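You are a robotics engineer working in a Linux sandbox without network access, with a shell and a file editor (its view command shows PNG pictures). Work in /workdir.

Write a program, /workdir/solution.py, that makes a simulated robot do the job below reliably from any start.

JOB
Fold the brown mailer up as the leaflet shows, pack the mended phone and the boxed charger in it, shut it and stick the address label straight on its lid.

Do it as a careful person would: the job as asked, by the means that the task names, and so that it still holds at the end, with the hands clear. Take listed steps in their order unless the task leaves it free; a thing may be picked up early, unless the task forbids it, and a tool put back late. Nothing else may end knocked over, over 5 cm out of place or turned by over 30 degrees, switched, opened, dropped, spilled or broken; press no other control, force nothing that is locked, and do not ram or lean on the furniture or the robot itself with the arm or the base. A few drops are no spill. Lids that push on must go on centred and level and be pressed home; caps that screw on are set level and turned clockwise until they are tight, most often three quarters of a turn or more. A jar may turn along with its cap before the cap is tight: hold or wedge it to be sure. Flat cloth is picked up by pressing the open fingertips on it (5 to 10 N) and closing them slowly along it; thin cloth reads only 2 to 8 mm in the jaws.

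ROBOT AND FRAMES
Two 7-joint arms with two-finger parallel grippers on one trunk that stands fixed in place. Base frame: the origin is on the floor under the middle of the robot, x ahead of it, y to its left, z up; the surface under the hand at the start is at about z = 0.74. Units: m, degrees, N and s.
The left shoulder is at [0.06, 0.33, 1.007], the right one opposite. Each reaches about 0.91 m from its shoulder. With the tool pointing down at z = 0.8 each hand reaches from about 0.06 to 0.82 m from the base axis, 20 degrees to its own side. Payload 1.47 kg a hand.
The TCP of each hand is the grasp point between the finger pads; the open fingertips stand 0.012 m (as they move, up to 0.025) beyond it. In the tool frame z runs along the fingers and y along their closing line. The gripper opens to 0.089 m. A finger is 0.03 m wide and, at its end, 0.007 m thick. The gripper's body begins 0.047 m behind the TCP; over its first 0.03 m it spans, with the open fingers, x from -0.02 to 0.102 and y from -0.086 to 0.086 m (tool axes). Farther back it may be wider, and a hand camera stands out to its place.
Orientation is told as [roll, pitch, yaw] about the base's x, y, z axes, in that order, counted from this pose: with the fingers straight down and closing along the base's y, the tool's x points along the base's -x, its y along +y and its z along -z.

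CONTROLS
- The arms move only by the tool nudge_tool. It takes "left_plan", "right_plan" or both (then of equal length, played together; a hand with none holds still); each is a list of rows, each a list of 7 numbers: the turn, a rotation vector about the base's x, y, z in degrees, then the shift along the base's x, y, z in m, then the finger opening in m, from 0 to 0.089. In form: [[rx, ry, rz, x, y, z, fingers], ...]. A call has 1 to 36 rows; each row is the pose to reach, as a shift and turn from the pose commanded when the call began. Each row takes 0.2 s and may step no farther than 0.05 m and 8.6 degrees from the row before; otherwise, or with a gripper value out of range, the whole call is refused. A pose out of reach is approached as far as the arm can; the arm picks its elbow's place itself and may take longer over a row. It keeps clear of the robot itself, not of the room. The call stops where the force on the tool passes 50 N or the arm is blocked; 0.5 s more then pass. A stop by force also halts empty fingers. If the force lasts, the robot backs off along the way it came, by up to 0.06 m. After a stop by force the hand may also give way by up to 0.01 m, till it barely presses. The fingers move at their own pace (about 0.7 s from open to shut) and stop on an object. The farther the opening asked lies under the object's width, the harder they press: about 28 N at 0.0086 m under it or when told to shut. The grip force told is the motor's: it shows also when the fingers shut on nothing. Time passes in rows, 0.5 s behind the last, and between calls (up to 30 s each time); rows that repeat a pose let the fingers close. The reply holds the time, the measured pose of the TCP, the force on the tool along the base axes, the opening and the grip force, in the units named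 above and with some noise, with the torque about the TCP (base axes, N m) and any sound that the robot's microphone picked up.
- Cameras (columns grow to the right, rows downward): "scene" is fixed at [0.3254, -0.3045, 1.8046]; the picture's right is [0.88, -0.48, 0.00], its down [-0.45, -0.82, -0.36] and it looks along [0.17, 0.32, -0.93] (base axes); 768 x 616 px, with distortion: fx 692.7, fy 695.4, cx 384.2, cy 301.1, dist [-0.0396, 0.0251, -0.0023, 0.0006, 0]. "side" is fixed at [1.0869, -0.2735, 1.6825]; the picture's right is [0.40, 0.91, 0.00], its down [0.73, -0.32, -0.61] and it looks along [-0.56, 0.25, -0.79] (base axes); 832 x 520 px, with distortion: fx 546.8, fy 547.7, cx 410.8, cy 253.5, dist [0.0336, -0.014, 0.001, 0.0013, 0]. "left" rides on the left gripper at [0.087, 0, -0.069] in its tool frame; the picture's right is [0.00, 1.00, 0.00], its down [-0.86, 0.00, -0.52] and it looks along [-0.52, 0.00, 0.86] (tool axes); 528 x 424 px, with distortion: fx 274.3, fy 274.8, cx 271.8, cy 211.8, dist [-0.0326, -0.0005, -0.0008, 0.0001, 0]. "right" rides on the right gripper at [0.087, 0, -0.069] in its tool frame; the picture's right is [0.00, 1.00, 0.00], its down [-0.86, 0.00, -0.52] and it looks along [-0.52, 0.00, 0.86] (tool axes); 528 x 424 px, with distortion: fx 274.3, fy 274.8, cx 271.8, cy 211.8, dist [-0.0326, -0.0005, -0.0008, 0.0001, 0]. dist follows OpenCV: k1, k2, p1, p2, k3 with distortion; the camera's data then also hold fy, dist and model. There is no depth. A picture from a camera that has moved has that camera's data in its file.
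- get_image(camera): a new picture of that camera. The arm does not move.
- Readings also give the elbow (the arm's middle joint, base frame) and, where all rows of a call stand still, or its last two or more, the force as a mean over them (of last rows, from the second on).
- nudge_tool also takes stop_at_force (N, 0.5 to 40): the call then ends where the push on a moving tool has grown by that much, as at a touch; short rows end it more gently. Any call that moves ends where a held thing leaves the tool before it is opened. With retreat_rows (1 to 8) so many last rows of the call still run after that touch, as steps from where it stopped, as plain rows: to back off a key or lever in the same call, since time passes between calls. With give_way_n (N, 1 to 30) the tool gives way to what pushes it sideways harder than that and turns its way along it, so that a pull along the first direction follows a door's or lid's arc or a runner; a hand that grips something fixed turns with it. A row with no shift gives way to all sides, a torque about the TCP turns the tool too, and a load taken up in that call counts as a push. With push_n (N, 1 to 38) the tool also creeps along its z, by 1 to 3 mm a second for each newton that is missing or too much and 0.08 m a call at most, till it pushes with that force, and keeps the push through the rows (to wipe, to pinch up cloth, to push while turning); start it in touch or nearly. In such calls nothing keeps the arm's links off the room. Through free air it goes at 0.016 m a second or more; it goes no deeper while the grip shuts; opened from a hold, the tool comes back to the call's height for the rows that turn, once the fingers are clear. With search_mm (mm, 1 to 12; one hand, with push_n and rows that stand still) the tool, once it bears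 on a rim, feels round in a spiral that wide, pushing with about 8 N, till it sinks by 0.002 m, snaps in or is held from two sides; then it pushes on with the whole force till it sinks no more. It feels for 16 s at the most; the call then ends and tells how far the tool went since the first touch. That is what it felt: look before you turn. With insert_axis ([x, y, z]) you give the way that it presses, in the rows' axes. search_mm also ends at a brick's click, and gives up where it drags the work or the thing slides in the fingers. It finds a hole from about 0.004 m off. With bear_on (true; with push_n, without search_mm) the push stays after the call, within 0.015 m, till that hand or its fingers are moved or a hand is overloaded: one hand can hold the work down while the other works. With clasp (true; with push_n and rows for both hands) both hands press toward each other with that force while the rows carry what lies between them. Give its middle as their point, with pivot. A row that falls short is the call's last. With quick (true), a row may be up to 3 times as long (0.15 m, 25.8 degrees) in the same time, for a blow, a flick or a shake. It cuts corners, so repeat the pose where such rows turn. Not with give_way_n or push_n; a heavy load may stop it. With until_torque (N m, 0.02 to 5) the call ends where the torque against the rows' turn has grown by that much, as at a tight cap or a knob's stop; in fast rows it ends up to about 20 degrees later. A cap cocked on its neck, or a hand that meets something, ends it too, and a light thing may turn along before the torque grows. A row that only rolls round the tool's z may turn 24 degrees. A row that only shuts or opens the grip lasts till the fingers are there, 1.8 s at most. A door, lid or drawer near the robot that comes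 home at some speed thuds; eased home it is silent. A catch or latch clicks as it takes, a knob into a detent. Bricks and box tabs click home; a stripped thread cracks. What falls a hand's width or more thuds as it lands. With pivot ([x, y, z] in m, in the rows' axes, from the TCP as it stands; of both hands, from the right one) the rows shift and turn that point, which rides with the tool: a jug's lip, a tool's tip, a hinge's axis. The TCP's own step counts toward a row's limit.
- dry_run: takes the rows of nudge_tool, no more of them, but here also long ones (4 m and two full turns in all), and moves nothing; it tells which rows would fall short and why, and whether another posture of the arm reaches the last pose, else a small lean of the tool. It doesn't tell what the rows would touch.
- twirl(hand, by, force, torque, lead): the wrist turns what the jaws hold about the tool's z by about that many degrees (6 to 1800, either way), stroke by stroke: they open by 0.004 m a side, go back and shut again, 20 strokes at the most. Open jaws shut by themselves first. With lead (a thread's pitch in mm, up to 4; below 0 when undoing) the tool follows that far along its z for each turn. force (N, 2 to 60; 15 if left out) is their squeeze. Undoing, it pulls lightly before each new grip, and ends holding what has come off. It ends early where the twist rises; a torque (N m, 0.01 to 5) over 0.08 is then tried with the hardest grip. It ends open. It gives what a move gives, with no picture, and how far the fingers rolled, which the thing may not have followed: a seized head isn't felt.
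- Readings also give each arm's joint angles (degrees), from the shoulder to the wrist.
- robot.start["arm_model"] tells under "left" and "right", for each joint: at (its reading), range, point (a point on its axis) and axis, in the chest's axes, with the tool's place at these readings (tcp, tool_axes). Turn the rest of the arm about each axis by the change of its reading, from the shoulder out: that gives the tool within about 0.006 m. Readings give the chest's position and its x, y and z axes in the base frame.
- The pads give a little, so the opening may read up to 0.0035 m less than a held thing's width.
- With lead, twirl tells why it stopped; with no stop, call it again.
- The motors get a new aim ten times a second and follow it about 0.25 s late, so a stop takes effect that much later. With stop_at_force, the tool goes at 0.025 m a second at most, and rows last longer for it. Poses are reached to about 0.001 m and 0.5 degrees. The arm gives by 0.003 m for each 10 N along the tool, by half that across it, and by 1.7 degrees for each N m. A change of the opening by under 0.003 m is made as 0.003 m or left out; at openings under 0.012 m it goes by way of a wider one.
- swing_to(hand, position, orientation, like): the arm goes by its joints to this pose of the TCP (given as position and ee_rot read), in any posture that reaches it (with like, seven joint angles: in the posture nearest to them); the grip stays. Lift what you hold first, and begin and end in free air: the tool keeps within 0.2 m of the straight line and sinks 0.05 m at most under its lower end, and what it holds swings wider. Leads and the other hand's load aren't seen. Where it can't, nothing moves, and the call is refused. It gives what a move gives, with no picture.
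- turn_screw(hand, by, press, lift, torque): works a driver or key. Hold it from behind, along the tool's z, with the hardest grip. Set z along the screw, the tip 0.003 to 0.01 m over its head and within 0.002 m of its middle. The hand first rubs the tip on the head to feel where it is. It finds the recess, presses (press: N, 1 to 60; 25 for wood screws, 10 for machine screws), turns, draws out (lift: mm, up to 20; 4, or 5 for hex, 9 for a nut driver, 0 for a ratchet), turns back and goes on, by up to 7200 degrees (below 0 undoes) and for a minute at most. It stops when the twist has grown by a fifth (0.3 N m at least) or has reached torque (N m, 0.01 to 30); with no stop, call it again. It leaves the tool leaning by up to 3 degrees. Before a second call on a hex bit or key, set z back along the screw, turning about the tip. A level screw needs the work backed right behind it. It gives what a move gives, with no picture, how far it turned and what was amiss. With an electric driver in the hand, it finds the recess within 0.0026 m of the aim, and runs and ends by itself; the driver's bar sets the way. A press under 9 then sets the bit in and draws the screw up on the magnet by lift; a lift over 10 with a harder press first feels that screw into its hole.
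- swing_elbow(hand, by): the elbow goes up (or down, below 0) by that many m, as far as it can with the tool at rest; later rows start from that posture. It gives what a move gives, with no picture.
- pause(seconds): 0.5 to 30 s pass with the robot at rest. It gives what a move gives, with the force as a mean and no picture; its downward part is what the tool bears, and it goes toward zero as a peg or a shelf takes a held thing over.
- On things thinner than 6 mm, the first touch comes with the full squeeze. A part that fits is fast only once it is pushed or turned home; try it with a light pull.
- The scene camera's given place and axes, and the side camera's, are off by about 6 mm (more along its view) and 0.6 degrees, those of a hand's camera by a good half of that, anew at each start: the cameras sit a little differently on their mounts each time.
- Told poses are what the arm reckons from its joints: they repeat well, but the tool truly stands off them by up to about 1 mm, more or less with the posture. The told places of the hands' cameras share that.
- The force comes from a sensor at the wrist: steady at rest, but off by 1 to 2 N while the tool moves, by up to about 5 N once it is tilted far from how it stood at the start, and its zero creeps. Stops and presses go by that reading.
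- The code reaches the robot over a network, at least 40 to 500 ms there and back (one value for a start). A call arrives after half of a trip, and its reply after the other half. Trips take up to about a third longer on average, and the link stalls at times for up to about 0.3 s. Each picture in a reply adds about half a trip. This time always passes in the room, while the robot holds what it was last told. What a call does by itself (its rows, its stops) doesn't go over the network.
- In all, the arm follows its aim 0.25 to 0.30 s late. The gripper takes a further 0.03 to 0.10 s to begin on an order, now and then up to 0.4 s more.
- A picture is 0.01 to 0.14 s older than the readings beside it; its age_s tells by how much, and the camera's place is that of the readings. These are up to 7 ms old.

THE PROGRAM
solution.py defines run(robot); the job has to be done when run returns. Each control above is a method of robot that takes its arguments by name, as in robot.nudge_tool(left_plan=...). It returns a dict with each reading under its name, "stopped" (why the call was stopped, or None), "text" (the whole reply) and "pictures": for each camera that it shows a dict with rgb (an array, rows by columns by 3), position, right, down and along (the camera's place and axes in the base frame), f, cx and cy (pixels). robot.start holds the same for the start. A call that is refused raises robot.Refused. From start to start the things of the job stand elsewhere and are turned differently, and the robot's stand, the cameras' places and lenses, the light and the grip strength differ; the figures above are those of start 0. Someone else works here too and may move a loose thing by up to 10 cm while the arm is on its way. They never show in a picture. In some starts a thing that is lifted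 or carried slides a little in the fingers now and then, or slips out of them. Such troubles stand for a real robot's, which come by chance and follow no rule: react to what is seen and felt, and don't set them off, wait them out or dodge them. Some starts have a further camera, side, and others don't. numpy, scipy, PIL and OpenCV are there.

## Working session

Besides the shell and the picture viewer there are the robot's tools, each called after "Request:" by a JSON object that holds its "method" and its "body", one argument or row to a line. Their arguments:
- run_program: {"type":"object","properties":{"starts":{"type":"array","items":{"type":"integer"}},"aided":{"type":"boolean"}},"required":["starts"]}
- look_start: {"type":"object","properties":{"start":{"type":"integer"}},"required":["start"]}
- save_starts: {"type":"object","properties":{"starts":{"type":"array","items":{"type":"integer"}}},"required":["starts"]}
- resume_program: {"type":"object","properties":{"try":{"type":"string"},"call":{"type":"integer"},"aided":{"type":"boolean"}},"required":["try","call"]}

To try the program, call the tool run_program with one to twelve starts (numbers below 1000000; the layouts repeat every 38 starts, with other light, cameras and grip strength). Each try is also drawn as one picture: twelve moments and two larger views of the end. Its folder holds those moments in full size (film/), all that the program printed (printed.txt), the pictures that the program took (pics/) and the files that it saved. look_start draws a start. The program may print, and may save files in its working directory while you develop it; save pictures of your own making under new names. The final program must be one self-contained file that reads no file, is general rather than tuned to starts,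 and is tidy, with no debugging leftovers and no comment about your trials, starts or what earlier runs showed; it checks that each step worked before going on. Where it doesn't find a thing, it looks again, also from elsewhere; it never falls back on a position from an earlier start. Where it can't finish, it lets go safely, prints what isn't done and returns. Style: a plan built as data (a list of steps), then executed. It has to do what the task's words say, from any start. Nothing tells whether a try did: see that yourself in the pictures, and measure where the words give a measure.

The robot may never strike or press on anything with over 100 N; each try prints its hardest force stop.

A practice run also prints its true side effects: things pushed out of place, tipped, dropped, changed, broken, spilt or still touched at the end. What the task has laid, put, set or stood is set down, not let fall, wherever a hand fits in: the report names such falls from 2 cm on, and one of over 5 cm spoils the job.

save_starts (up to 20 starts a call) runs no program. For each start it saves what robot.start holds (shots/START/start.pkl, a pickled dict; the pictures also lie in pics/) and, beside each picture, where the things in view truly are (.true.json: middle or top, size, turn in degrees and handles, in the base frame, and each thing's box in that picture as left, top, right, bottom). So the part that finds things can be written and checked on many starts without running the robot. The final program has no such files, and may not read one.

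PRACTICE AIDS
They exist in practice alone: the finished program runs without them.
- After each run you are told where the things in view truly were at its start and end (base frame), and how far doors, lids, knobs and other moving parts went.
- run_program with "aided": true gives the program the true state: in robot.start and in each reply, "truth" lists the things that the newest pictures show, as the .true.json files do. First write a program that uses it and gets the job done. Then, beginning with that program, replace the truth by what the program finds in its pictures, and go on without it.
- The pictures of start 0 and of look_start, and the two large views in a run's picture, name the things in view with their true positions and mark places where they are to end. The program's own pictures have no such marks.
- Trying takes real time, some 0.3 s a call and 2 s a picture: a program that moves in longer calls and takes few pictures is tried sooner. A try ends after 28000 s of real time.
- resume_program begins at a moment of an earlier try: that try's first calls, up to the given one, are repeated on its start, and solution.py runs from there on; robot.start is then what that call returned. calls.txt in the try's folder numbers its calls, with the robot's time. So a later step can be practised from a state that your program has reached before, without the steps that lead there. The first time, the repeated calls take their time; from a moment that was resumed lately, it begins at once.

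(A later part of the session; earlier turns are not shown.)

```bash
cd /workdir; cut -c1-215 runs/084_start50/log.txt | sed 's/; the commanded pose is now the measured one//' | tail -n +6 | grep -v "held thing left"
```

```text
  4    30s track [] 586.0 -29.0 4.3 t0   | l 37 171 190 F-0.2 0.2 -0.1 o88.9 | r 11 -168 190 F0.1 0.0 0.0 o88.9
== crease the back wall
  5    38s track [crease_back_wall/drag_blank] 586.1 -29.0 4.3 t0   | l 2 160 190 F0.2 0.0 0.0 o88.9 | r -22 -159 190 F0.1 -0.1 0.0 o88.9
  6    43s track [crease_back_wall/drag_blank] 586.1 -29.0 4.3 t0   | l -2 100 45 F-0.2 0.0 0.1 o0.0 | r -9 -100 45 F0.0 -0.1 -0.2 o0.0
  7    53s track [crease_back_wall/drag_blank] 571.0 -87.4 1.8 t0   | l -3 94 42 F0.0 0.1 0.0 o0.0 | r -12 -105 43 F-0.1 -0.1 -0.1 o0.0
  8    58s track [crease_back_wall/drag_blank] 571.1 -87.3 1.8 t0   | l -3 100 45 F-0.1 0.1 0.2 o0.0 | r -6 -100 45 F0.0 -0.2 0.0 o0.0
  9    68s track [crease_back_wall/drag_blank] 562.6 -106.2 0.4 t0   | l -5 97 44 F-0.1 0.2 0.2 o0.0 | r -8 -103 42 F0.1 -0.1 -0.3 o0.0
 10    79s track [crease_back_wall/drag_blank] 559.1 -109.7 0.0 t0   | l -7 99 42 F0.0 -0.1 0.0 o0.0 | r -7 -101 42 F0.0 -0.2 -0.2 o0.0
 11    94s track [crease_back_wall] 562.7 -108.2 0.0 t0   | l -136 44 19 F0.2 0.5 1.2 o0.0 | r 97 -50 4 F-2.9 -1.5 16.9 o51.4
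 12   121s track [] 562.9 -105.3 -2.0 t0 B=36  | l -80 43 105 F-0.1 0.5 1.2 o0.0 | r 39 -170 190 F-0.1 -0.1 -0.2 o0.0
== stand the back wall up
 13   138s track [stand_back_wall] 564.6 -107.0 -1.4 t0 B=35  | l -28 -22 9 F-5.5 7.1 22.9 o0.0 | r 149 -104 201 F-0.1 -0.4 -0.2 o0.0
 14   166s track [] 563.2 -106.1 -2.0 t0 B=81  | l -70 20 130 F0.1 0.6 1.6 o0.0 | r -8 -211 180 F-0.2 -0.4 -0.2 o0.0
== stand the front wall up
 15   183s track [stand_front_wall/take_base] 563.2 -106.1 -2.0 t0 B=81 lbe=-11  | l -136 44 29 F0.1 0.6 1.4 o0.0 | r -10 -200 200 F-0.3 -0.3 -0.2 o0.0
 16   192s track [stand_front_wall/take_base] 564.8 -105.4 -2.0 t0 B=77 lbe=-11 rbe=-11  | l -136 44 30 F0.1 0.7 1.4 o0.0 | r 19 -49 2 F-3.4 -1.1 16.8 o45.5
 17   215s track [] 564.5 -105.0 -3.0 t0 F=78 B=77 lfe=-2 rfe=-2 lbe=-11  | l -83 102 102 F0.2 0.3 1.4 o0.0 | r -10 -200 200 F-0.1 0.0 0.2 o0.0
== fold the right front ear in
 18   226s track [ready_side/carry/take_front_wall] 564.6 -105.1 -3.0 t0 lfe=-2 rfe=-2 lbe=-11  | l -10 200 200 F-0.2 0.0 0.6 o0.0 | r -58 -203 200 F-0.4 -0.1 0.0 o0.0
 19   235s track [ready_side/carry/take_front_wall] 559.8 -106.4 -3.0 t0 F=85 B=75 lfe=-2 rfe=-2 lbe=-11  | l -60 54 38 F-2.4 2.3 10.0 o2.8 | r -58 -204 200 F-0.3 -0.3 -0.2 o0.0
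 20   246s track [fold_ear/ready_side/carry] 505.0 -48.6 0.0 t0 lfe=-2 rfe=-2 lbe=-11  | l -10 200 200 F-0.2 -0.1 0.5 o25.9 | r -10 -255 200 F-0.5 -0.1 -0.2 o0.0
 21   251s track [ready_side/take_base] 505.0 -48.6 0.0 t0 lfe=-2 rfe=-2 lbe=-11  | l -10 200 200 F-0.1 -0.2 0.6 o25.9 | r -9 -257 200 F-0.4 -0.1 -0.1 o0.0
   note[take_base/press/bear/go/move]: ['stopped in row 6 (left hand): the force on the tool passed its limit at 50 N (the readings are from after the stop)']
   AMISS stopped in row 6 (left hand): the force on the tool passed its limit at 50 N (the readings are from after the stop)
== fold the right front ear in
 22   267s track [ready_side/take_base] 507.0 -49.6 0.0 t0 lfe=-2 rfe=-2 lbe=-11  | l -10 201 199 F-0.2 0.0 0.5 o56.3 | r -9 -256 200 F-0.4 0.0 -0.2 o0.0
 23   277s track [ready_side/take_base] 508.5 -50.6 0.0 t0 F=79 B=74 lfe=-2 rfe=-2 lbe=-11 rbe=-11  | l 1 34 3 F-5.1 3.1 19.0 o45.5 | r -12 -256 200 F-0.4 -0.2 -0.2 o0.0
 24   291s track [] 509.8 -51.0 0.5 t0 F=68 B=74 lfe=-2 rfe=90 lbe=-11 rbe=-11  | l 1 34 3 F-4.4 2.8 19.9 o45.5 | r -17 -159 68 F-0.3 0.1 0.9 o0.0
== fold the right back ear in
 25   305s track [] 510.4 -51.2 0.4 t0 F=69 B=72 lfe=-2 rfe=90 lbe=-11 rbe=79  | l 0 35 3 F-3.5 2.1 19.4 o45.5 | r 11 -158 68 F-0.5 0.1 0.7 o0.0
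== raise the right side
 26   325s track [] 511.4 -51.3 1.0 t0 F=70 B=72 lfe=-2 rfe=90 lbe=-11 rbe=79  | l 0 35 2 F-2.0 2.1 20.0 o45.5 | r -71 -143 141 F-1.4 1.5 -0.8 o0.0
== fold the left front ear in
 27   339s track [ready_side/take_base] 509.7 -50.9 1.0 t0 lfe=-2 rfe=90 lbe=-11 rbe=79 ro=39  | l -10 199 200 F0.0 -0.4 0.7 o0.0 | r -9 -200 200 F-0.4 -0.3 0.0 o0.0
 28   349s track [ready_side/take_base] 511.8 -50.0 0.7 t0 F=70 B=72 rfe=90 lbe=-11 rbe=72 ro=39  | l -8 199 200 F0.0 -0.1 0.6 o0.0 | r 20 -48 2 F-3.4 -1.8 17.1 o45.1
 29   364s track [] 512.6 -49.6 0.8 t0 F=68 B=72 lfe=87 rfe=90 rbe=72 ro=39  | l -17 159 68 F0.2 1.5 0.8 o0.0 | r 18 -49 2 F-4.7 -2.5 20.2 o45.5
== fold the left back ear in
 30   377s track [] 512.6 -49.6 0.8 t0 F=70 B=69 lfe=87 rfe=90 lbe=78 rbe=72 ro=39  | l 10 158 68 F0.2 1.8 0.9 o0.0 | r 18 -49 2 F-3.4 -1.7 19.4 o45.5
== raise the left side
 31   398s track [] 513.6 -49.7 1.0 t0 F=70 B=69 lfe=87 rfe=90 rbe=72 ro=39  | l -71 145 140 F-0.1 0.1 1.7 o0.0 | r 19 -49 2 F-1.2 -1.9 19.6 o45.5
== roll the right wall down and lock it
 32   409s track [roll_side/take_ears] 511.3 -50.0 0.9 t0 lfe=87 rfe=90 rbe=72 lo=39 ro=39  | l -9 200 201 F-0.2 -0.2 0.9 o0.0 | r -9 -199 200 F-0.3 -0.2 0.0 o0.0
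 33   425s track [roll_side/take_ears] 510.6 -53.3 -1.0 t0 F=93 B=88 lid=-2 lfe=100 lbe=92 lo=32  | l 1 82 41 F-3.4 6.4 25.6 o16.1 | r -7 -199 200 F-0.3 -0.1 0.2 o0.0
   note[roll_side/go/move]: ['stopped in row 14 (right hand): the force on the tool passed its limit at 53 N (the readings are from after the stop)']
   AMISS stopped in row 14 (right hand): the force on the tool passed its limit at 53 N (the readings are from after the stop)
== roll the right wall down and lock it
 34   452s track [roll_side/take_ears] 514.1 10.6 -2.0 t0 rfe=90 rbe=80 ro=50 rt=42 ri=9  | l -10 200 200 F-0.6 -0.1 0.6 o0.0 | r 9 -80 187 F-0.2 -0.4 0.1 o31.8
 35   468s track [roll_side/take_ears] 513.5 7.7 -3.0 t0 F=93 B=88 lid=-4 lfe=101 lbe=93 lo=32 ri=9  | l 1 83 42 F-4.1 7.0 26.6 o16.1 | r 9 -144 187 F-0.6 -0.3 0.3 o31.8
   note[roll_side/go/move]: ['stopped in row 14 (right hand): the force on the tool passed its limit at 50 N (the readings are from after the stop)']
   AMISS stopped in row 14 (right hand): the force on the tool passed its limit at 50 N (the readings are from after the stop)
== roll the right wall down and lock it
 36   494s track [roll_side/take_ears] 520.3 57.0 -4.0 t0 rfe=90 rbe=80 ro=50 rt=42 ri=9  | l -10 200 200 F-0.3 -0.3 0.9 o0.0 | r 9 -83 187 F-0.5 -0.4 0.1 o30.8
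 37   510s track [roll_side/take_ears] 520.1 55.0 -4.0 t0 F=93 B=87 lid=-2 lfe=101 lbe=90 lo=30 ri=9  | l 1 84 41 F-4.5 7.2 25.9 o15.0 | r 7 -133 187 F-0.3 -0.5 0.1 o30.8
 38   525s note first push [roll_side/_note] 521.0 55.0 -4.3 t0 lfe=102 rfe=90 lbe=91 rbe=90 lo=30 ro=90 rt=70 ri=22  | l 2 86 41 F-1.2 5.8 24.9 o14.7 | r 9 -79 63 F-12.9 -6.7 38.7 o26.2
 39   530s note squeezed [roll_side/_note] 521.0 55.0 -4.3 t0 lfe=102 rfe=90 lbe=91 rbe=88 lo=30 ro=77 rt=77 ri=18  | l 2 85 41 F-2.7 5.9 26.1 o15.0 | r 6 -83 62 F0.3 -0.3 1.5 o52.5
 40   534s note dragged [roll_side/_note] 521.0 55.0 -4.3 t0 lfe=103 rfe=89 lbe=91 rbe=89 lo=30 ro=84 rt=63 ri=67  | l 2 85 42 F-2.3 5.6 25.8 o15.0 | r 7 -72 26 F-0.4 -0.6 3.3 o51.4
 41   546s note second push [roll_side/_note] 521.0 54.0 -4.9 t0 lfe=103 rfe=90 lbe=91 rbe=90 lo=30 ro=90 rt=68 ri=92  | l 3 84 41 F-1.3 4.5 25.5 o15.7 | r 6 -86 38 F-1.8 -3.4 4.2 o19.2
 42   553s note lock [roll_side/_note] 520.7 54.0 -5.2 t0 lfe=104 rfe=90 lbe=91 rbe=89 lo=30 ro=90 rt=71 ri=104  | l 3 84 41 F-1.2 2.9 26.2 o15.0 | r -9 -121 23 F-1.7 3.5 29.3 o88.9
 43   555s note lock [roll_side/_note] 520.7 54.0 -5.2 t0 lfe=104 rfe=90 lbe=91 rbe=89 lo=30 ro=90 rt=71 ri=104  | l 3 84 41 F-0.6 2.4 25.9 o15.7 | r -6 -120 21 F-0.1 2.5 35.0 o88.9
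 44   557s note lock [roll_side/_note] 521.0 53.7 -4.9 t0 lfe=106 rfe=90 lbe=93 rbe=90 lo=30 ro=90 rt=70 ri=109  | l 3 82 41 F-0.6 0.5 25.7 o15.7 | r -10 -124 10 F-0.7 1.3 26.5 o88.9
 45   559s note lock [roll_side/_note] 521.0 53.3 -4.9 t0 lfe=106 rfe=90 lbe=93 rbe=90 lo=30 ro=90 rt=72 ri=107  | l 3 82 41 F-0.2 0.2 25.4 o15.7 | r -10 -123 9 F-4.3 -0.9 34.0 o88.9
 46   566s track [] 519.8 53.1 -6.0 t0 F=91 B=88 lid=-3 lfe=108 lbe=94 lo=30  | l 3 81 41 F-1.6 -1.4 25.1 o15.0 | r -11 -200 199 F-0.4 -0.4 -0.2 o88.6
== roll the left wall down and lock it
 47   574s track [roll_side/take_side_wall] 514.0 57.3 -6.2 t0 lfe=87 lbe=79 lo=30 ro=90 rt=70 ri=108  | l -18 203 183 F0.0 -0.3 0.8 o0.0 | r -9 -200 201 F-0.3 -0.6 -0.1 o39.5
 48   583s track [roll_side/take_side_wall] 514.9 57.9 -6.0 t0 F=91 B=88 rbe=90 ro=90 rt=71 ri=109  | l -12 199 184 F0.0 -0.4 0.8 o0.0 | r 2 -89 37 F-2.0 -2.9 9.7 o9.1
 49   599s note first push [roll_side/_note] 515.4 58.3 -5.9 t0 B=86 lfe=90 lbe=90 rbe=90 lo=90 lt=99 li=55 ro=90 rt=71  | l 7 85 40 F-0.2 1.5 6.3 o19.2 | r 1 -90 37 F-2.1 -2.2 9.7 o9.1
 50   604s note squeezed [roll_side/_note] 516.0 58.4 -6.2 t0 F=89 lfe=87 lbe=86 rbe=90 lo=69 lt=-2 li=89 ro=90 rt=71  | l 6 84 63 F0.4 2.4 1.0 o63.3 | r 1 -90 37 F-1.9 -2.1 9.3 o9.1
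 51   608s note dragged [roll_side/_note] 516.9 57.4 -6.1 t0 B=86 lfe=87 lbe=87 rbe=90 lo=68 lt=-4 li=121 ro=90 rt=70  | l 8 76 28 F-0.9 5.4 6.7 o57.0 | r 2 -91 37 F-1.0 -2.6 8.9 o9.1
 52   619s note second push [roll_side/_note] 516.4 57.1 -5.8 t0 B=86 lfe=90 lbe=90 rbe=90 lo=90 lt=54 li=109 ro=90 rt=70  | l 7 86 38 F0.7 0.1 1.5 o16.4 | r 2 -91 37 F-0.8 -2.8 8.6 o9.1
 53   626s note lock [roll_side/_note] 515.0 60.8 -5.6 t0 F=87 B=86 lfe=90 lbe=90 rbe=90 lo=90 lt=68 li=112 ro=90 rt=70  | l -12 125 12 F2.4 -7.5 11.8 o89.2 | r 1 -88 37 F-0.8 1.1 8.0 o9.1
   note[roll_side/go/move]: ['heard: click']
 54   628s note lock [roll_side/_note] 515.0 61.0 -5.5 t0 F=87 B=86 lfe=89 lbe=89 rbe=90 lo=90 lt=80 li=100 ro=90 rt=70  | l -12 125 9 F-1.2 -6.7 18.6 o89.2 | r 1 -87 37 F-0.3 1.5 7.6 o9.1
 55   634s track [] 515.4 60.7 -6.0 t0 F=88 B=88 rfe=90 rbe=90 lt=81 li=99 ro=90 rt=70 ri=110  | l -10 200 200 F0.1 -0.5 1.1 o88.9 | r 1 -88 37 F-0.9 0.7 8.1 o9.1
== set the box back from the edge
 56   649s track [carry_box/carry/take_front_wall] 514.0 57.7 -6.2 t0 lfe=89 lbe=89 rbe=90 lo=90 lt=81 li=99 ro=90 rt=69  | l -10 200 200 F0.1 -0.4 0.9 o88.9 | r 50 -282 200 F-0.5 -0.5 -0.2 o36.4
 57   657s track [carry_box/carry/take_front_wall] 512.6 57.6 -6.0 t0 F=90 B=88 lfe=90 rfe=89 lbe=89 lo=90 lt=80 li=99 ri=65  | l -53 55 37 F-0.1 -0.2 1.4 o2.8 | r 51 -279 200 F-0.5 -0.7 -0.1 o36.4
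 58   668s track [carry_box/carry] 544.3 -25.0 -0.3 t0 rfe=89 lbe=89 rbe=85 lo=90 lt=80 li=99 ro=51 rt=44 ri=65  | l -11 200 200 F0.1 -0.2 1.1 o25.9 | r -10 -200 200 F-0.6 -0.8 -0.1 o36.4
 59   668s track [] 544.3 -25.0 -0.3 t0 rfe=89 rbe=85 lo=90 lt=80 li=99 ro=51 rt=44 ri=65  | l -11 200 200 F0.1 -0.2 1.1 o25.9 | r -8 -200 200 F-0.6 -0.8 -0.1 o36.4
== fold the left wing
 60   682s track [fold_wing/take_front_wall] 544.3 -25.0 -0.3 t0 lfe=90 rfe=89 rbe=85 lo=90 lt=80 li=99 ro=51 rt=44 ri=65  | l -10 200 200 F0.0 -0.4 0.9 o25.9 | r -10 -200 200 F-0.6 -0.3 -0.1 o36.4
 61   691s track [fold_wing/take_front_wall] 544.8 -24.4 0.0 t0 F=90 B=88 lfe=90 rfe=89 rbe=85 li=99 ro=51 rt=44 ri=65  | l -10 200 200 F-0.1 -0.4 0.9 o25.9 | r -51 -54 37 F-2.7 -1.8 7.2 o2.8
 62   708s track [] 546.2 -24.7 0.0 t0 F=90 B=90 lfe=90 rfe=89 rbe=86 ro=51 rt=44 ri=65 lw=95  | l 0 170 200 F0.0 0.5 0.9 o39.9 | r -51 -55 36 F0.5 -0.1 4.6 o2.8
== fold the right wing
 63   720s track [fold_wing/take_front_wall] 543.7 -25.3 -0.3 t0 lfe=90 rfe=89 lo=90 lt=79 li=100 ro=51 rt=44 ri=65 lw=95  | l -10 200 200 F0.0 -0.2 0.9 o33.3 | r -10 -200 200 F-0.5 -0.5 -0.1 o30.1
 64   729s track [fold_wing/take_front_wall] 544.2 -26.1 0.0 t0 F=90 B=90 lfe=90 rfe=89 lbe=90 lo=90 lt=79 li=100 lw=95  | l -51 54 37 F-2.0 1.6 7.9 o2.8 | r -7 -200 200 F-0.4 -0.3 -0.3 o30.1
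 65   746s track [] 544.8 -25.6 0.0 t0 F=90 B=89 lfe=90 rfe=88 lbe=89 rbe=84 lo=90 lt=79 li=100 lw=95 rw=95  | l -51 56 37 F0.2 -0.2 7.0 o2.8 | r 0 -170 200 F-0.3 -0.6 0.1 o39.9
== fold the tuck flap
 66   767s track [] 544.8 -26.1 0.0 t0 F=90 B=88 lid=-47 lfe=90 rfe=88 lbe=89 rbe=84 lo=90 lt=79 li=100 ri=65 lw=94  | l -52 55 37 F0.6 -0.3 6.4 o2.8 | r 20 -200 220 F-0.7 -0.5 -0.2 o30.1
== pack the phone
 67   776s find [pack/find] 543.3 -25.3 -0.3 t0 lfe=90 lbe=89 rbe=84 lo=90 lt=79 li=100 ro=45 rt=44 ri=65 lw=94 rw=94  | l -20 229 170 F0.2 -0.7 1.1 o88.9 | r 21 -199 220 F-0.8 -0.5 -0.5 o30.1
     {'name': 'mended phone', 'centre': [0.789, -0.461, 0.754], 'yaw': -146.0, 'tilt': 0, 'foot_top_z': [0.746, 0.762]}
 68   783s find [pack/find] 543.5 -25.3 0.0 t0 F=90 B=88 lid=-47 tuck=57 lfe=90 lbe=89 lo=90 lt=79 li=100 lw=94  | l -20 230 170 F0.3 -0.5 1.0 o88.9 | r 245 -434 55 F-0.7 -0.1 -0.7 o84.3
     {'name': 'mended phone', 'centre': [0.789, -0.461, 0.754], 'yaw': -146.0, 'tilt': 0, 'foot_top_z': [0.746, 0.762]}
 69   797s track [pack] 540.6 -13.3 -4.0 t0 F=90 B=88 lid=-46 tuck=57 rfe=88 lbe=89 rbe=85 lo=90 lt=79 li=100 ri=65 lw=94 rw=94  | l -20 230 170 F0.1 -0.4 1.0 o88.9 | r -0 0 84 F-0.8 -0.4 -1.8 o58.1
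   note[pack/set_down/go/move]: ["stopped in row 5 (right hand): the force on the tool changed by as much as was asked; the commanded pose now lies on the row's line, as far along as the tool got"]
 70   810s track [] 541.0 -13.0 -3.7 t0 lfe=89 rfe=88 lbe=89 rbe=84 lo=90 lt=79 li=100 ro=49 rt=44 ri=65 lw=94 rw=94  | l -31 215 170 F0.0 -0.5 1.0 o88.9 | r -25 -200 161 F-0.8 -0.5 -0.6 o65.5
== pack the charger
 71   813s find [pack/find] 541.0 -13.0 -3.7 t0 lfe=89 rfe=88 rbe=84 lo=90 lt=79 li=100 ro=49 rt=44 ri=65 lw=94 rw=94  | l -20 230 170 F0.2 -0.5 0.7 o88.9 | r -26 -200 161 F-0.5 -0.4 -0.6 o65.5
     {'name': 'boxed charger', 'centre': [0.723, -0.364, 0.756], 'yaw': -146.0, 'tilt': 0, 'foot_top_z': [0.746, 0.766]}
 72   820s find [pack/find] 540.6 -12.8 -4.0 t0 F=89 B=87 lid=-46 tuck=57 lfe=89 lbe=89 lo=90 lt=79 li=100 rt=44 lw=94 rw=94  | l -20 230 170 F0.1 -0.8 1.0 o88.9 | r 204 -339 55 F-0.7 -0.7 -0.5 o62.3
     {'name': 'boxed charger', 'centre': [0.723, -0.364, 0.756], 'yaw': -146.0, 'tilt': 0, 'foot_top_z': [0.746, 0.766]}
 73   833s track [pack] 540.6 -12.8 -4.0 t0 F=89 B=87 lid=-46 rfe=88 lbe=89 rbe=84 lo=90 lt=79 li=100 ri=65 lw=94 rw=94  | l -20 230 170 F0.2 -0.6 1.2 o88.9 | r -0 -0 80 F-0.4 -0.1 -0.9 o36.0
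   note[pack/set_down/go/move]: ["stopped in row 5 (right hand): the force on the tool changed by as much as was asked; the commanded pose now lies on the row's line, as far along as the tool got"]
 74   846s track [] 541.0 -13.0 -3.7 t0 lid=-46 rfe=88 lbe=89 rbe=84 lo=90 lt=79 li=100 ro=49 rt=44 ri=65 lw=94 rw=94  | l -21 230 170 F0.0 -0.5 1.1 o88.9 | r -25 -200 156 F-0.4 -0.5 -0.5 o44.1
== shut the lid
 75   854s track [shut_lid] 541.0 -13.0 -3.7 t0 lid=-46 lfe=89 rfe=88 rbe=84 lo=90 lt=79 li=100 ro=49 rt=44 ri=65 lw=94 rw=94  | l -20 230 170 F0.1 -0.5 1.1 o88.9 | r -25 -200 170 F-0.3 -0.6 -0.4 o44.1
 76   885s track [] 486.0 -18.0 -3.7 t0 lid=-3 tuck=74 rfe=90 lbe=90 rbe=86 lo=90 lt=78 li=101 ro=50 rt=47 ri=71 lw=94 rw=72  | l 85 170 136 F0.2 1.3 0.9 o0.0 | r 0 -171 171 F-0.5 -0.3 -0.5 o70.3
   AMISS not folded far enough: lid, tuck flap
== shut the lid
 77   889s track [shut_lid] 486.0 -18.0 -3.7 t0 lid=-3 tuck=74 rfe=90 lbe=90 rbe=86 lo=90 lt=78 li=101 ro=50 rt=47 ri=71 lw=94 rw=72  | l 140 178 135 F0.2 1.4 1.0 o0.0 | r -26 -200 170 F-0.6 -0.6 -0.6 o43.7
   note[shut_lid/move]: ['heard: thud, thud, thud']
 78   920s track [] 353.0 -106.0 -9.0 t0   | l 85 170 135 F0.3 1.5 1.2 o0.0 | r 0 -170 171 F-0.4 -0.3 -0.9 o70.7
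== stick the label on
 79   925s find [stick_label/find] 353.0 -106.0 -9.0 t0   | l 20 200 190 F-0.2 -0.2 1.0 o0.0 | r 133 -61 171 F-0.4 -0.3 -0.6 o70.7
     {'name': 'address label', 'centre': [0.74, 0.292, 0.815], 'yaw': -113.0, 'tilt': 0, 'foot_top_z': [0.815, 0.816]}
 80   925s note style 0 40 [ -1.  17.   0. 116.  92.  18. -18.] [ 85.  23.   0. 118. 109. -52.  39.] [stick_label/_note] 353.0 -106.0 -9.0 t0   | l 20 200 190 F-0.2 -0.2 1.0 o0.0 | r 133 -61 171 F-0.4 -0.3 -0.6 o70.
 81   932s find [stick_label/find] 353.0 -106.0 -9.0 t0   | l 281 482 160 F0.1 0.8 1.9 o0.0 | r 54 -190 173 F0.1 -0.8 -0.4 o0.0
     {'name': 'address label', 'centre': [0.74, 0.292, 0.815], 'yaw': -113.0, 'tilt': 0, 'foot_top_z': [0.815, 0.816]}
 82   946s find [stick_label/find] 353.0 -106.0 -9.0 t0   | l 281 482 160 F0.2 0.5 1.9 o0.3 | r 54 -190 173 F-0.1 -0.8 -0.4 o0.0
     {'name': 'address label', 'centre': [0.711, 0.305, 0.889], 'yaw': -113.0, 'tilt': 41, 'foot_top_z': [0.873, 0.904]}
   REFUSED swing_to it found no way there; nothing moved
   AMISS it found no way there; nothing moved
== stick the label on
 83   959s find [stick_label/find] 353.0 -106.0 -9.0 t0   | l 20 199 190 F0.2 -0.4 0.9 o0.3 | r 74 -190 227 F-0.3 -0.8 -0.6 o14.0
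     {'name': 'address label', 'centre': [0.386, 0.091, 0.913], 'yaw': 171.0, 'tilt': 91, 'foot_top_z': [0.888, 0.938]}
 84   959s note style 0 40 [  3.  -5.   0. 141.  56.  66. -41.] [ 85.  23.   0. 118. 109. -52.  39.] [stick_label/_note] 353.0 -106.0 -9.0 t0   | l 20 199 190 F0.2 -0.4 0.9 o0.3 | r 74 -190 227 F-0.3 -0.8 -0.6 o14.0
 85   966s find [stick_label/find] 353.0 -106.0 -9.0 t0   | l 20 245 160 F0.3 1.1 1.1 o0.3 | r 53 -190 172 F-0.2 -0.6 -0.2 o0.0
     {'name': 'address label', 'centre': [0.39, 0.123, 0.888], 'yaw': 168.0, 'tilt': 41, 'foot_top_z': [0.872, 0.905]}
 86   979s find [stick_label/find] 353.0 -106.0 -9.0 t0   | l 20 245 160 F0.2 1.1 1.0 o0.0 | r 53 -190 172 F-0.1 -0.6 -0.2 o0.0
     {'name': 'address label', 'centre': [0.432, 0.19, 0.0], 'yaw': 90.0, 'tilt': 0, 'foot_top_z': [0.0, 0.001]}
 87   985s track [stick_label] 353.0 -106.0 -9.0 t0   | l -11 17 160 F0.2 0.0 1.9 o0.0 | r 53 -190 172 F0.0 -0.6 -0.3 o0.0
 88   990s note near [stick_label/_note] 353.0 -106.0 -9.0 t0   | l -4 18 92 F0.1 0.1 1.8 o0.0 | r 53 -190 172 F0.1 -0.6 -0.3 o0.0
 89   998s note pressed [stick_label/_note] 353.0 -106.0 -9.0 t0   | l -11 18 69 F0.0 0.0 1.9 o0.0 | r 11 -22 60 F0.2 -0.8 0.0 o0.0
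 90  1005s note withdrawn [stick_label/_note] 353.0 -106.0 -9.0 t0   | l -35 18 171 F0.1 0.0 1.9 o14.0 | r 11 -22 60 F0.3 -0.8 -0.1 o0.0
 91  1013s track [stick_label] 353.0 -106.0 -9.0 t0   | l 32 200 200 F-0.1 -0.7 1.0 o14.0 | r 32 -200 200 F-0.3 -0.2 -0.9 o0.0
 92  1048s track [] 353.0 -106.0 -9.0 t0   | l 32 200 200 F-0.1 -0.6 1.0 o14.0 | r -0 -170 170 F-0.5 -0.1 -0.8 o0.0
real 3003.3536348342896
```

```bash
cd /workdir; for n in 49 54; do cut -c1-200 runs/084_start$n/log.txt | sed 's/; the commanded pose is now the measured one//' | tail -n +6 | grep -v "held thing left" | awk '/drag_blank|AMISS|note\[/ || f; /== roll the right/{f=1}' | head -38; done; cat dev/x069.py | head -70; grep -n "def H2" -A22 dev/s2.py
```

```text
  5    28s track [crease_back_wall/drag_blank] 591.3 40.7 -2.8 t0   | l -18 159 190 F0.0 -0.3 -0.3 o88.8 | r -2 -160 191 F-0.2 0.5 0.1 o88.8
  6    31s track [crease_back_wall/drag_blank] 591.4 40.6 -2.7 t0   | l -7 100 45 F-0.3 0.0 0.2 o0.0 | r -3 -100 45 F-0.3 0.3 0.1 o0.0
  7    40s track [crease_back_wall/drag_blank] 505.6 41.3 -0.9 t0   | l -17 100 44 F-0.2 -0.2 -0.3 o0.0 | r -11 -100 44 F0.2 0.4 0.0 o0.0
  8    42s track [crease_back_wall/drag_blank] 505.6 41.3 -0.9 t0   | l -5 100 45 F-0.2 -0.3 0.0 o0.0 | r -4 -100 46 F-0.2 0.4 0.2 o0.0
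  9    49s track [crease_back_wall/drag_blank] 477.6 40.1 0.3 t0   | l -10 100 43 F0.0 0.0 -0.4 o0.0 | r -8 -101 44 F0.0 0.1 0.1 o0.0
 10    52s track [crease_back_wall/drag_blank] 477.6 40.1 0.3 t0   | l -5 99 46 F-0.4 0.0 -0.2 o0.0 | r -5 -99 45 F-0.5 0.2 0.1 o0.0
 11    59s track [crease_back_wall/drag_blank] 470.4 40.8 0.2 t0   | l -8 100 45 F-0.3 -0.4 -0.1 o0.0 | r -9 -100 44 F-0.4 0.4 0.1 o0.0
 12    66s track [crease_back_wall/drag_blank] 464.6 41.3 0.3 t0   | l -7 100 45 F-0.2 -0.5 -0.5 o0.0 | r -8 -100 44 F-0.1 0.3 0.0 o0.0
 13    73s track [crease_back_wall/drag_blank] 464.6 43.6 0.4 t0   | l -8 100 44 F-0.2 -0.2 -0.1 o0.0 | r -8 -101 44 F-0.3 0.6 0.0 o0.0
   AMISS the blank does not follow the fingers
 14    90s track [crease_back_wall/drag_blank] 459.4 40.7 -0.3 t0   | l -10 160 190 F-0.3 -0.2 -0.5 o0.0 | r -11 -160 191 F-0.1 0.1 0.3 o0.0
 38   344s track [roll_side/take_ears] 409.0 -29.0 0.0 t0 lfe=85 rfe=86 rbe=77 lo=38 ro=38  | l -10 199 200 F-0.3 -0.1 -0.6 o0.0 | r -10 -199 201 F0.4 0.5 0.8 o0.0
 39   357s track [roll_side/take_ears] 408.8 -29.1 0.0 t0 F=93 B=88 lid=-2 lfe=116 lbe=104 lo=37  | l -2 76 40 F-4.7 0.6 26.1 o15.5 | r -10 -200 201 F0.3 0.4 1.1 o0.0
 40   370s note first push [roll_side/_note] 411.3 -29.0 0.9 t0 lfe=119 rfe=90 lbe=106 rbe=89 lo=37 ro=88 rt=79 ri=14  | l 1 75 40 F-2.7 -0.8 26.5 o15.5 | r 10 -84 46 F1.6 -2.4 12.7 o36.0
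 41   375s note squeezed [roll_side/_note] 411.3 -29.0 0.9 t0 lfe=119 rfe=90 lbe=106 rbe=88 lo=37 ro=76 rt=80 ri=16  | l 1 75 40 F-2.6 -1.8 25.6 o15.5 | r 6 -83 61 F0.3 0.5 2.0 o52.4
 42   379s note dragged [roll_side/_note] 411.3 -29.0 0.9 t0 lfe=120 rfe=89 lbe=107 rbe=89 lo=37 ro=84 rt=63 ri=67  | l 1 75 40 F-2.4 -2.3 25.1 o15.3 | r 7 -72 27 F-0.6 0.4 4.8 o52.4
 43   388s note second push [roll_side/_note] 411.0 -29.3 1.8 t0 lfe=124 rfe=89 lbe=79 rbe=89 lo=36 ro=89 rt=55 ri=100  | l -5 82 11 F0.0 -0.4 -1.2 o14.4 | r 8 -86 39 F0.1 0.5 4.4 o21.6
 44   394s note lock [roll_side/_note] 405.7 -43.3 -0.9 t0 lfe=106 rfe=89 lbe=62 rbe=89 lo=22 ro=89 rt=52 ri=109 rw=8  | l -6 82 11 F-1.1 -0.4 0.8 o16.8 | r -6 -123 24 F-1.7 0.9 36.9 o89.2
 45   396s note lock [roll_side/_note] 405.3 -43.7 -0.3 t4 lfe=105 rfe=89 lbe=63 rbe=89 lo=14 ro=89 rt=52 ri=110 rw=9  | l -5 82 12 F-0.9 -0.9 1.5 o15.3 | r -3 -122 21 F1.2 1.6 40.9 o89.2
 46   398s note lock [roll_side/_note] 405.3 -44.0 -0.3 t6 lfe=104 rfe=89 lbe=63 rbe=89 lo=6 ro=89 rt=50 ri=110 rw=10  | l -6 83 11 F-0.7 0.0 0.9 o15.3 | r -2 -121 19 F-2.3 0.8 48.4 o89.2
 47   402s track [] 403.2 -49.6 -2.0 t0 F=73 B=80 lid=13 lfe=96 lbe=58 lo=14 ri=65  | l -5 82 11 F-0.6 -0.1 -0.3 o14.8 | r -9 -200 200 F0.3 0.5 0.3 o88.8
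   AMISS not folded far enough: right inner wall
== roll the right wall down and lock it
 48   414s note first push [roll_side/_note] 402.4 -3.0 -1.0 t3 F=73 B=80 lfe=85 rfe=83 lbe=63 rbe=53 lo=16 ro=18 rt=55 ri=70  | l -3 103 11 F-0.7 -0.3 -0.3 o14.8 | r 7 -85 40 F0.6 -1.0 5.0 o20.4
 49   419s note squeezed [roll_side/_note] 405.3 39.3 -2.0 t0 F=73 B=77 lid=11 lfe=85 rfe=83 lbe=63 rbe=69 ro=38 rt=44 ri=64  | l -3 103 11 F-0.6 -0.1 -0.3 o15.3 | r 6 -83 62 F0.4 0.2 0.8 o51.7
 50   422s note dragged [roll_side/_note] 405.8 59.3 -2.0 t0 F=73 B=77 lid=11 lfe=85 rfe=83 lbe=63 rbe=69 ro=25 rt=44 ri=65  | l -3 102 11 F-0.5 -0.3 -0.3 o15.3 | r 6 -72 25 F0.5 0.3 1.2 o53.6
 51   430s note second push [roll_side/_note] 405.8 59.6 -2.0 t0 F=73 B=77 lid=11 lfe=85 rfe=83 lbe=63 rbe=69 ro=34 rt=44 ri=64  | l -3 103 11 F-0.4 -0.4 -0.2 o15.3 | r 6 -86 38 F0.5 0.3 0.6 o18.8
 52   436s note lock [roll_side/_note] 405.8 59.6 -1.8 t0 F=73 B=77 lid=11 lfe=85 rfe=83 lbe=63 rbe=69 lo=16 ro=34 rt=44 ri=64  | l -3 103 11 F-0.5 -0.3 -0.3 o15.3 | r -16 -129 5 F-0.8 2.3 6.1 o89.6
 53   438s note lock [roll_side/_note] 405.8 59.6 -1.8 t0 F=73 B=77 lid=11 lfe=85 rfe=83 lbe=63 rbe=69 lo=16 ro=34 rt=44 ri=64  | l -3 103 11 F-0.7 -0.2 -0.3 o15.3 | r -15 -127 3 F-1.2 4.9 12.0 o90.0
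 54   439s note lock [roll_side/_note] 405.8 59.6 -1.8 t0 F=73 B=77 lid=11 lfe=85 rfe=83 lbe=63 rbe=69 lo=16 ro=34 rt=44 ri=64  | l -3 103 11 F-0.5 -0.5 -0.2 o15.3 | r -13 -124 1 F-2.1 7.7 17.4 o89.2
 55   440s note lock [roll_side/_note] 405.8 59.6 -1.8 t0 F=73 B=77 lid=11 lfe=85 rfe=83 lbe=63 rbe=69 lo=16 ro=34 rt=44 ri=64  | l -3 103 11 F-0.6 -0.3 -0.3 o15.3 | r -12 -121 -1 F-3.4 11.4 22.4 o88.
 56   445s track [] 405.8 59.6 -1.8 t0 F=73 B=77 lid=11 lfe=85 rfe=83 lbe=63 rbe=69 lo=16 ro=34 rt=44 ri=64  | l -3 102 11 F-0.5 -0.5 -0.1 o15.3 | r -10 -200 200 F0.2 0.4 0.6 o88.8
   AMISS not folded far enough: right outer wall, right wall top, right inner wall
== roll the right wall down and lock it
   note[roll_side/go/move]: ['right hand out of reach, approached as far as the arm can: row 13 (row 13: the arm would meet the other arm; short by 0.001 m and 6.0 degrees)']
   note[roll_side/go/move]: ['right hand out of reach, approached as far as the arm can: row 1 (row 1: the arm would meet the other arm; short by 0.005 m and 3.0 degrees)']
   note[roll_side/go/move]: ['right hand out of reach, approached as far as the arm can: row 1 (row 1: the arm would meet the other arm; short by 0.005 m and 3.0 degrees)']
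   note[roll_side/go/move]: ['right hand out of reach, approached as far as the arm can: row 1 (row 1: the arm would meet the other arm; short by 0.005 m and 3.0 degrees)']
  5    28s track [crease_back_wall/drag_blank] 534.6 82.3 27.8 t0   | l 66 147 190 F0.0 0.0 0.1 o88.9 | r -84 -137 190 F0.3 0.1 0.1 o88.9
  6    31s track [crease_back_wall/drag_blank] 534.6 82.3 27.8 t0   | l 19 98 45 F-0.3 0.2 0.2 o0.0 | r -28 -96 45 F0.3 0.3 0.0 o0.0
  7    40s track [crease_back_wall/drag_blank] 477.6 12.8 15.9 t0   | l 14 92 45 F0.0 -0.2 -0.1 o0.0 | r -40 -101 43 F0.2 0.3 0.2 o0.0
  8    42s track [crease_back_wall/drag_blank] 477.6 12.8 15.8 t0   | l 9 100 44 F-0.2 0.1 -0.2 o0.0 | r -19 -99 44 F0.3 0.5 0.1 o0.0
  9    50s track [crease_back_wall/drag_blank] 436.0 -13.4 5.4 t0   | l 6 97 43 F-0.2 0.1 0.2 o0.0 | r -26 -101 43 F0.2 0.2 0.1 o0.0
 10    52s track [crease_back_wall/drag_blank] 436.1 -13.3 5.5 t0   | l 0 100 45 F0.1 0.1 -0.2 o0.0 | r -10 -100 45 F0.0 0.2 0.2 o0.0
 11    59s track [crease_back_wall/drag_blank] 420.4 -17.9 2.7 t0   | l -2 99 43 F0.0 0.2 -0.3 o0.0 | r -15 -100 43 F0.1 0.3 0.2 o0.0
 12    66s track [crease_back_wall/drag_blank] 412.4 -19.6 0.9 t0   | l -5 100 43 F-0.3 -0.1 -0.2 o0.0 | r -10 -101 43 F0.1 0.2 0.2 o0.0
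 13    73s track [crease_back_wall/drag_blank] 409.6 -19.9 0.3 t0   | l -6 100 43 F0.0 0.1 0.0 o0.0 | r -9 -100 42 F-0.1 0.2 0.1 o0.0
 37   325s track [roll_side/take_ears] 359.7 -24.7 -0.3 t0 rfe=85 lbe=76 rbe=77 lo=39 ro=38  | l 25 200 201 F-0.2 -0.1 0.4 o0.0 | r 26 -200 199 F0.4 0.7 0.1 o0.0
 38   338s track [roll_side/take_ears] 358.7 -27.3 -2.0 t0 F=93 B=88 lid=-2 lfe=104 lbe=91 lo=32  | l 0 81 42 F-3.9 7.5 26.9 o16.8 | r 27 -199 200 F0.4 0.6 0.1 o0.0
   note[roll_side/go/move]: ['stopped in row 12 (right hand): the force on the tool passed its limit at 60 N (the readings are from after the stop)']
   AMISS stopped in row 12 (right hand): the force on the tool passed its limit at 60 N (the readings are from after the stop)
== roll the right wall down and lock it
 39   360s track [roll_side/take_ears] 363.4 33.6 -3.0 t0 rfe=85 rbe=79 ro=51 rt=38 ri=7  | l 27 200 201 F0.2 -0.3 0.5 o0.0 | r 7 -92 186 F0.4 0.3 -0.1 o34.3
 40   372s track [roll_side/take_ears] 363.5 30.0 -3.0 t0 F=93 B=87 lid=-2 lfe=100 lbe=92 lo=32 ri=7  | l 0 82 42 F-2.7 8.4 27.3 o16.4 | r 7 -153 186 F0.3 0.3 -0.2 o34.3
   note[roll_side/go/move]: ['stopped in row 12 (right hand): the force on the tool passed its limit at 57 N (the readings are from after the stop)']
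   AMISS stopped in row 12 (right hand): the force on the tool passed its limit at 57 N (the readings are from after the stop)
== roll the right wall down and lock it
 41   395s track [roll_side/take_ears] 367.8 89.0 -4.0 t0 rfe=85 rbe=79 ro=51 rt=40 ri=8  | l 22 200 200 F-0.6 -0.7 0.6 o0.0 | r 8 -90 188 F0.3 0.5 -0.2 o35.3
 42   407s track [roll_side/take_ears] 368.4 89.0 -4.0 t0 F=93 B=88 lid=-3 lfe=111 lbe=96 lo=29 ri=8  | l -0 80 41 F-5.7 2.0 25.7 o16.4 | r 9 -149 188 F0.3 0.3 -0.1 o35.3
   note[roll_side/go/move]: ['stopped in row 14 (right hand): the force on the tool passed its limit at 52 N (the readings are from after the stop)']
   AMISS stopped in row 14 (right hand): the force on the tool passed its limit at 52 N (the readings are from after the stop)
real 1346.8927183151245
def gripped(q,g):
    q=q.copy(); q[:3]+=attitude(q)[:,2]*(tip_reach(g)-tip_reach(q[6])); q[6]=g; return q
def run(robot):
    a=resume(robot,180,180); F=a.F; h=1; U=6
    a.q[1][6]=a.opening(1); a.q[-1][6]=0
    def st(tag):
        a.rep(tag); gf=a.now['left_finger_force']; state(a,'',('side',),frame=False); print('    gf',gf,{k:round(v,1) for k,v in a.A.items() if k in('lt','li','lo','lw','lid','F')},a.T['brown mailer'].get('tilt'))
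    def R(P,O):
        P,O=np.array(P,float),np.array(O,float); d=P-O
        return F.pose(h,(U,*(P+O)/2),180,(0,np.degrees(np.arctan2(d[1],-d[0]))),np.hypot(*d))
    top=lambda f,r=30:(93.3-r*sind(f),62.5+r*cosd(f))
    Wl=lambda l,s,g:F.pose(h,(U,93.3+s*sind(l)+1.5*cosd(l),1.5+s*cosd(l)-1.5*sind(l)),180,(0,l),g,off=(0,-g/2,0))
    l=20
    a.move({h:[Wl(2,42,45),Wl(8,50,80),Wl(l,55,80)]},step=10,hold=0)
    a.move({h:[Wl(l,55,68),gripped(Wl(l,55,63),52)]},step=3,hold=3); st('squeeze')
    a.move({h:[gripped(Wl(l,48,63),57),gripped(Wl(l,30,62),56),gripped(Wl(l,16,58),52)]},step=6,hold=1); st('drag')
    a.move({h:[Wl(l,24,60),Wl(l,26,80)]},step=5,hold=1); st('open')
    a.move({h:[Wl(20,52,82),R(top(68,75),(95,50)),R(top(45,66),(95,48)),R(top(45,45),(95,46))]},step=12,hold=1); st('over')
    a.move({h:[R(top(75,44),(95,45)),R(top(100,41),(95,43))]},step=8,hold=1); st('push')
    a.move({h:[R(top(120,37),(95,40)),R(top(135,33),(95,38)),R(top(146,30),(95,38))]},step=6,turn=6,hold=1); st('push')
    if a.A.get('lt',0)>80: return
    lock(a,1); st('L locked')
    lock(a,-1); st('R locked')
    for h in HAND: a.sync(h)
    C=lambda h,z,v,l=0,g=89,yaw=200,u=12:F.pose(h,(u,v,z),yaw,(0,l),g,off=(15,g/2,0))
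    a.move({h:[C(h,20,78),C(h,40,76),C(h,90,76),C(h,160,120)] for h in HAND},step=15); state(a,'free',('side','scene'))
```

```bash
cd /workdir; cat dev/s2.py | sed -n 1,200p | grep -n "def " ; grep -n "def hold_ears" -A16 dev/s2.py; for r in 053 054 055; do echo "== $r"; cut -c1-190 runs/${r}_start5/printed.txt | tail -24; done
```

```text
1:def square(a,h,swing=True):
11:def raise_flap(a,h):
19:def unsquare(a,h):
22:def roll(a,h):
24:    def R(P,O):
33:def lock(a,h):
39:def run(robot):
== 053
## resumed [0.459, -0.004, 0.741] -91.0 0 lfe=98 rfe=90 lbe=92 rbe=90 lo=29 ro=90 rt=23 ri=12
before | l -1 84 41 F-2.8 5.5 26.1 o17.1 | r 7 -90 67 F0.9 -3.3 1.4 o44.8
    {'rfe': 90.0, 'rbe': 90.1, 'ro': 90.4, 'rt': 22.9, 'ri': 12.4}
bear | l -1 80 41 F-1.8 0.6 24.4 o12.3 | r 7 -90 67 F0.8 -2.9 1.2 o44.8
    {'rfe': 90.0, 'rbe': 90.1, 'ro': 90.4, 'rt': 23.7, 'ri': 11.8}
roll | l -1 80 41 F-2.6 0.4 26.2 o12.3 | r 6 -78 55 F0.0 0.7 3.8 o37.1
    {'rfe': 89.5, 'rbe': 89.4, 'ro': 89.4, 'rt': 72.5, 'ri': 20.0}
roll | l -1 80 41 F-1.1 -0.2 25.0 o12.3 | r 7 -78 58 F-10.0 -3.6 27.9 o33.6
    {'rfe': 89.5, 'rbe': 89.4, 'ro': 89.5, 'rt': 72.9, 'ri': 19.6}
== 054
press | l -1 84 41 F-2.2 4.8 25.5 o17.1 | r 6 -88 47 F-2.1 -1.0 11.8 o30.1
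    gf 5.5 {'ro': 89.2, 'rt': 98.5, 'ri': 15.7}
flat 50 | l -1 84 41 F-1.8 4.8 25.3 o17.1 | r 7 -86 47 F-1.2 -0.8 9.6 o25.9
    gf 4.5 {'ro': 89.4, 'rt': 99.0, 'ri': 26.0}
flat 40 | l -1 83 41 F-1.8 4.6 25.4 o17.1 | r 7 -86 45 F0.2 0.2 6.4 o22.7
    gf 3.6 {'ro': 89.5, 'rt': 98.9, 'ri': 39.3}
flat 30 | l -1 83 41 F-1.7 4.6 25.5 o17.1 | r 7 -86 42 F0.2 0.2 6.1 o20.6
    gf 3.0 {'ro': 89.5, 'rt': 98.9, 'ri': 49.2}
flat 20 | l -1 83 41 F-1.7 4.3 25.3 o17.1 | r 7 -86 39 F0.0 0.4 4.7 o18.5
    gf 2.5 {'ro': 89.5, 'rt': 98.7, 'ri': 58.0}
flat 12 | l -1 83 41 F-1.5 4.4 25.0 o17.1 | r 7 -87 38 F-1.0 0.6 7.5 o17.1
    gf 6.4 {'ro': 89.4, 'rt': 98.7, 'ri': 61.3}
flat 6 | l -0 83 41 F-1.6 4.4 25.0 o17.1 | r 7 -87 38 F-2.3 -0.9 9.6 o17.5
    gf 13.0 {'ro': 89.4, 'rt': 98.8, 'ri': 61.3}
c0 | l -0 83 41 F-1.1 4.1 24.7 o17.1 | r 7 -87 38 F-2.4 -0.3 11.7 o17.5
    gf 13.6 {'ro': 89.3, 'rt': 98.6, 'ri': 61.6}
c5 | l -0 83 41 F-0.9 4.4 24.6 o17.1 | r 7 -87 37 F-6.3 -3.1 15.4 o18.9
    gf 16.5 {'ro': 89.4, 'rt': 98.3, 'ri': 62.1}
c9 | l -0 83 41 F-1.0 4.5 25.2 o17.1 | r 10 -88 37 F-3.1 -3.7 16.1 o20.3
    gf 17.7 {'ro': 89.1, 'ri': 62.5}
c13 | l -0 84 41 F-1.5 5.2 24.9 o16.8 | r 13 -88 38 F-2.2 -4.2 17.8 o22.0
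    gf 20.5 {'ro': 89.0, 'rt': 97.9, 'ri': 63.1}
open | l -0 83 41 F-1.1 3.5 24.7 o17.1 | r 6 -88 36 F-0.3 0.7 0.6 o40.3
    gf 0.4 {'ro': 88.2, 'rt': 90.8, 'ri': 51.2}
== 055
## resumed [0.459, -0.004, 0.741] -91.0 0 lfe=98 rfe=89 lbe=92 rbe=89 lo=29 ro=90 rt=99 ri=49
c0 | l -1 84 41 F-1.7 4.6 25.3 o17.1 | r 6 -87 34 F-0.7 2.0 2.7 o21.3
    gf 1.3 {'ro': 89.3, 'rt': 98.5, 'ri': 61.7}
17 | l -1 83 41 F-1.6 3.9 25.1 o17.5 | r 5 -87 35 F-0.4 3.1 -0.3 o19.6
    gf 6.5 {'ro': 89.1, 'rt': 97.9, 'ri': 62.8}
13.5 | l -1 84 41 F-1.0 4.4 25.0 o17.5 | r 4 -88 38 F-0.9 4.1 -1.2 o19.6
    gf 14.9 {'ro': 89.1, 'ri': 63.8}
10 | l -1 83 42 F-0.5 3.3 24.8 o17.1 | r 4 -88 40 F-1.0 4.0 -0.6 o18.9
    gf 20.0 {'B': 87.7, 'ro': 89.5, 'ri': 69.3}
down | l -1 81 41 F-0.7 1.1 25.7 o17.5 | r 5 -89 37 F-1.6 1.5 3.9 o18.9
    gf 19.4 {'ro': 89.9, 'ri': 72.0}
down | l -0 81 41 F0.0 -0.5 24.5 o17.1 | r 6 -90 35 F-2.3 -1.4 9.5 o18.9
    gf 19.5 {'ro': 90.0, 'rt': 89.4, 'ri': 73.4}
tilt | l -0 81 42 F0.0 1.3 25.2 o17.1 | r 9 -89 38 F-2.2 -2.6 12.3 o19.9
    gf 21.9 {'ro': 89.3, 'rt': 90.7, 'ri': 72.5}
open | l -1 80 41 F-0.2 -0.9 24.5 o17.1 | r 6 -89 35 F-0.4 0.8 0.3 o39.5
    gf 0.4 {'ro': 88.1, 'rt': 87.8, 'ri': 57.0}
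```

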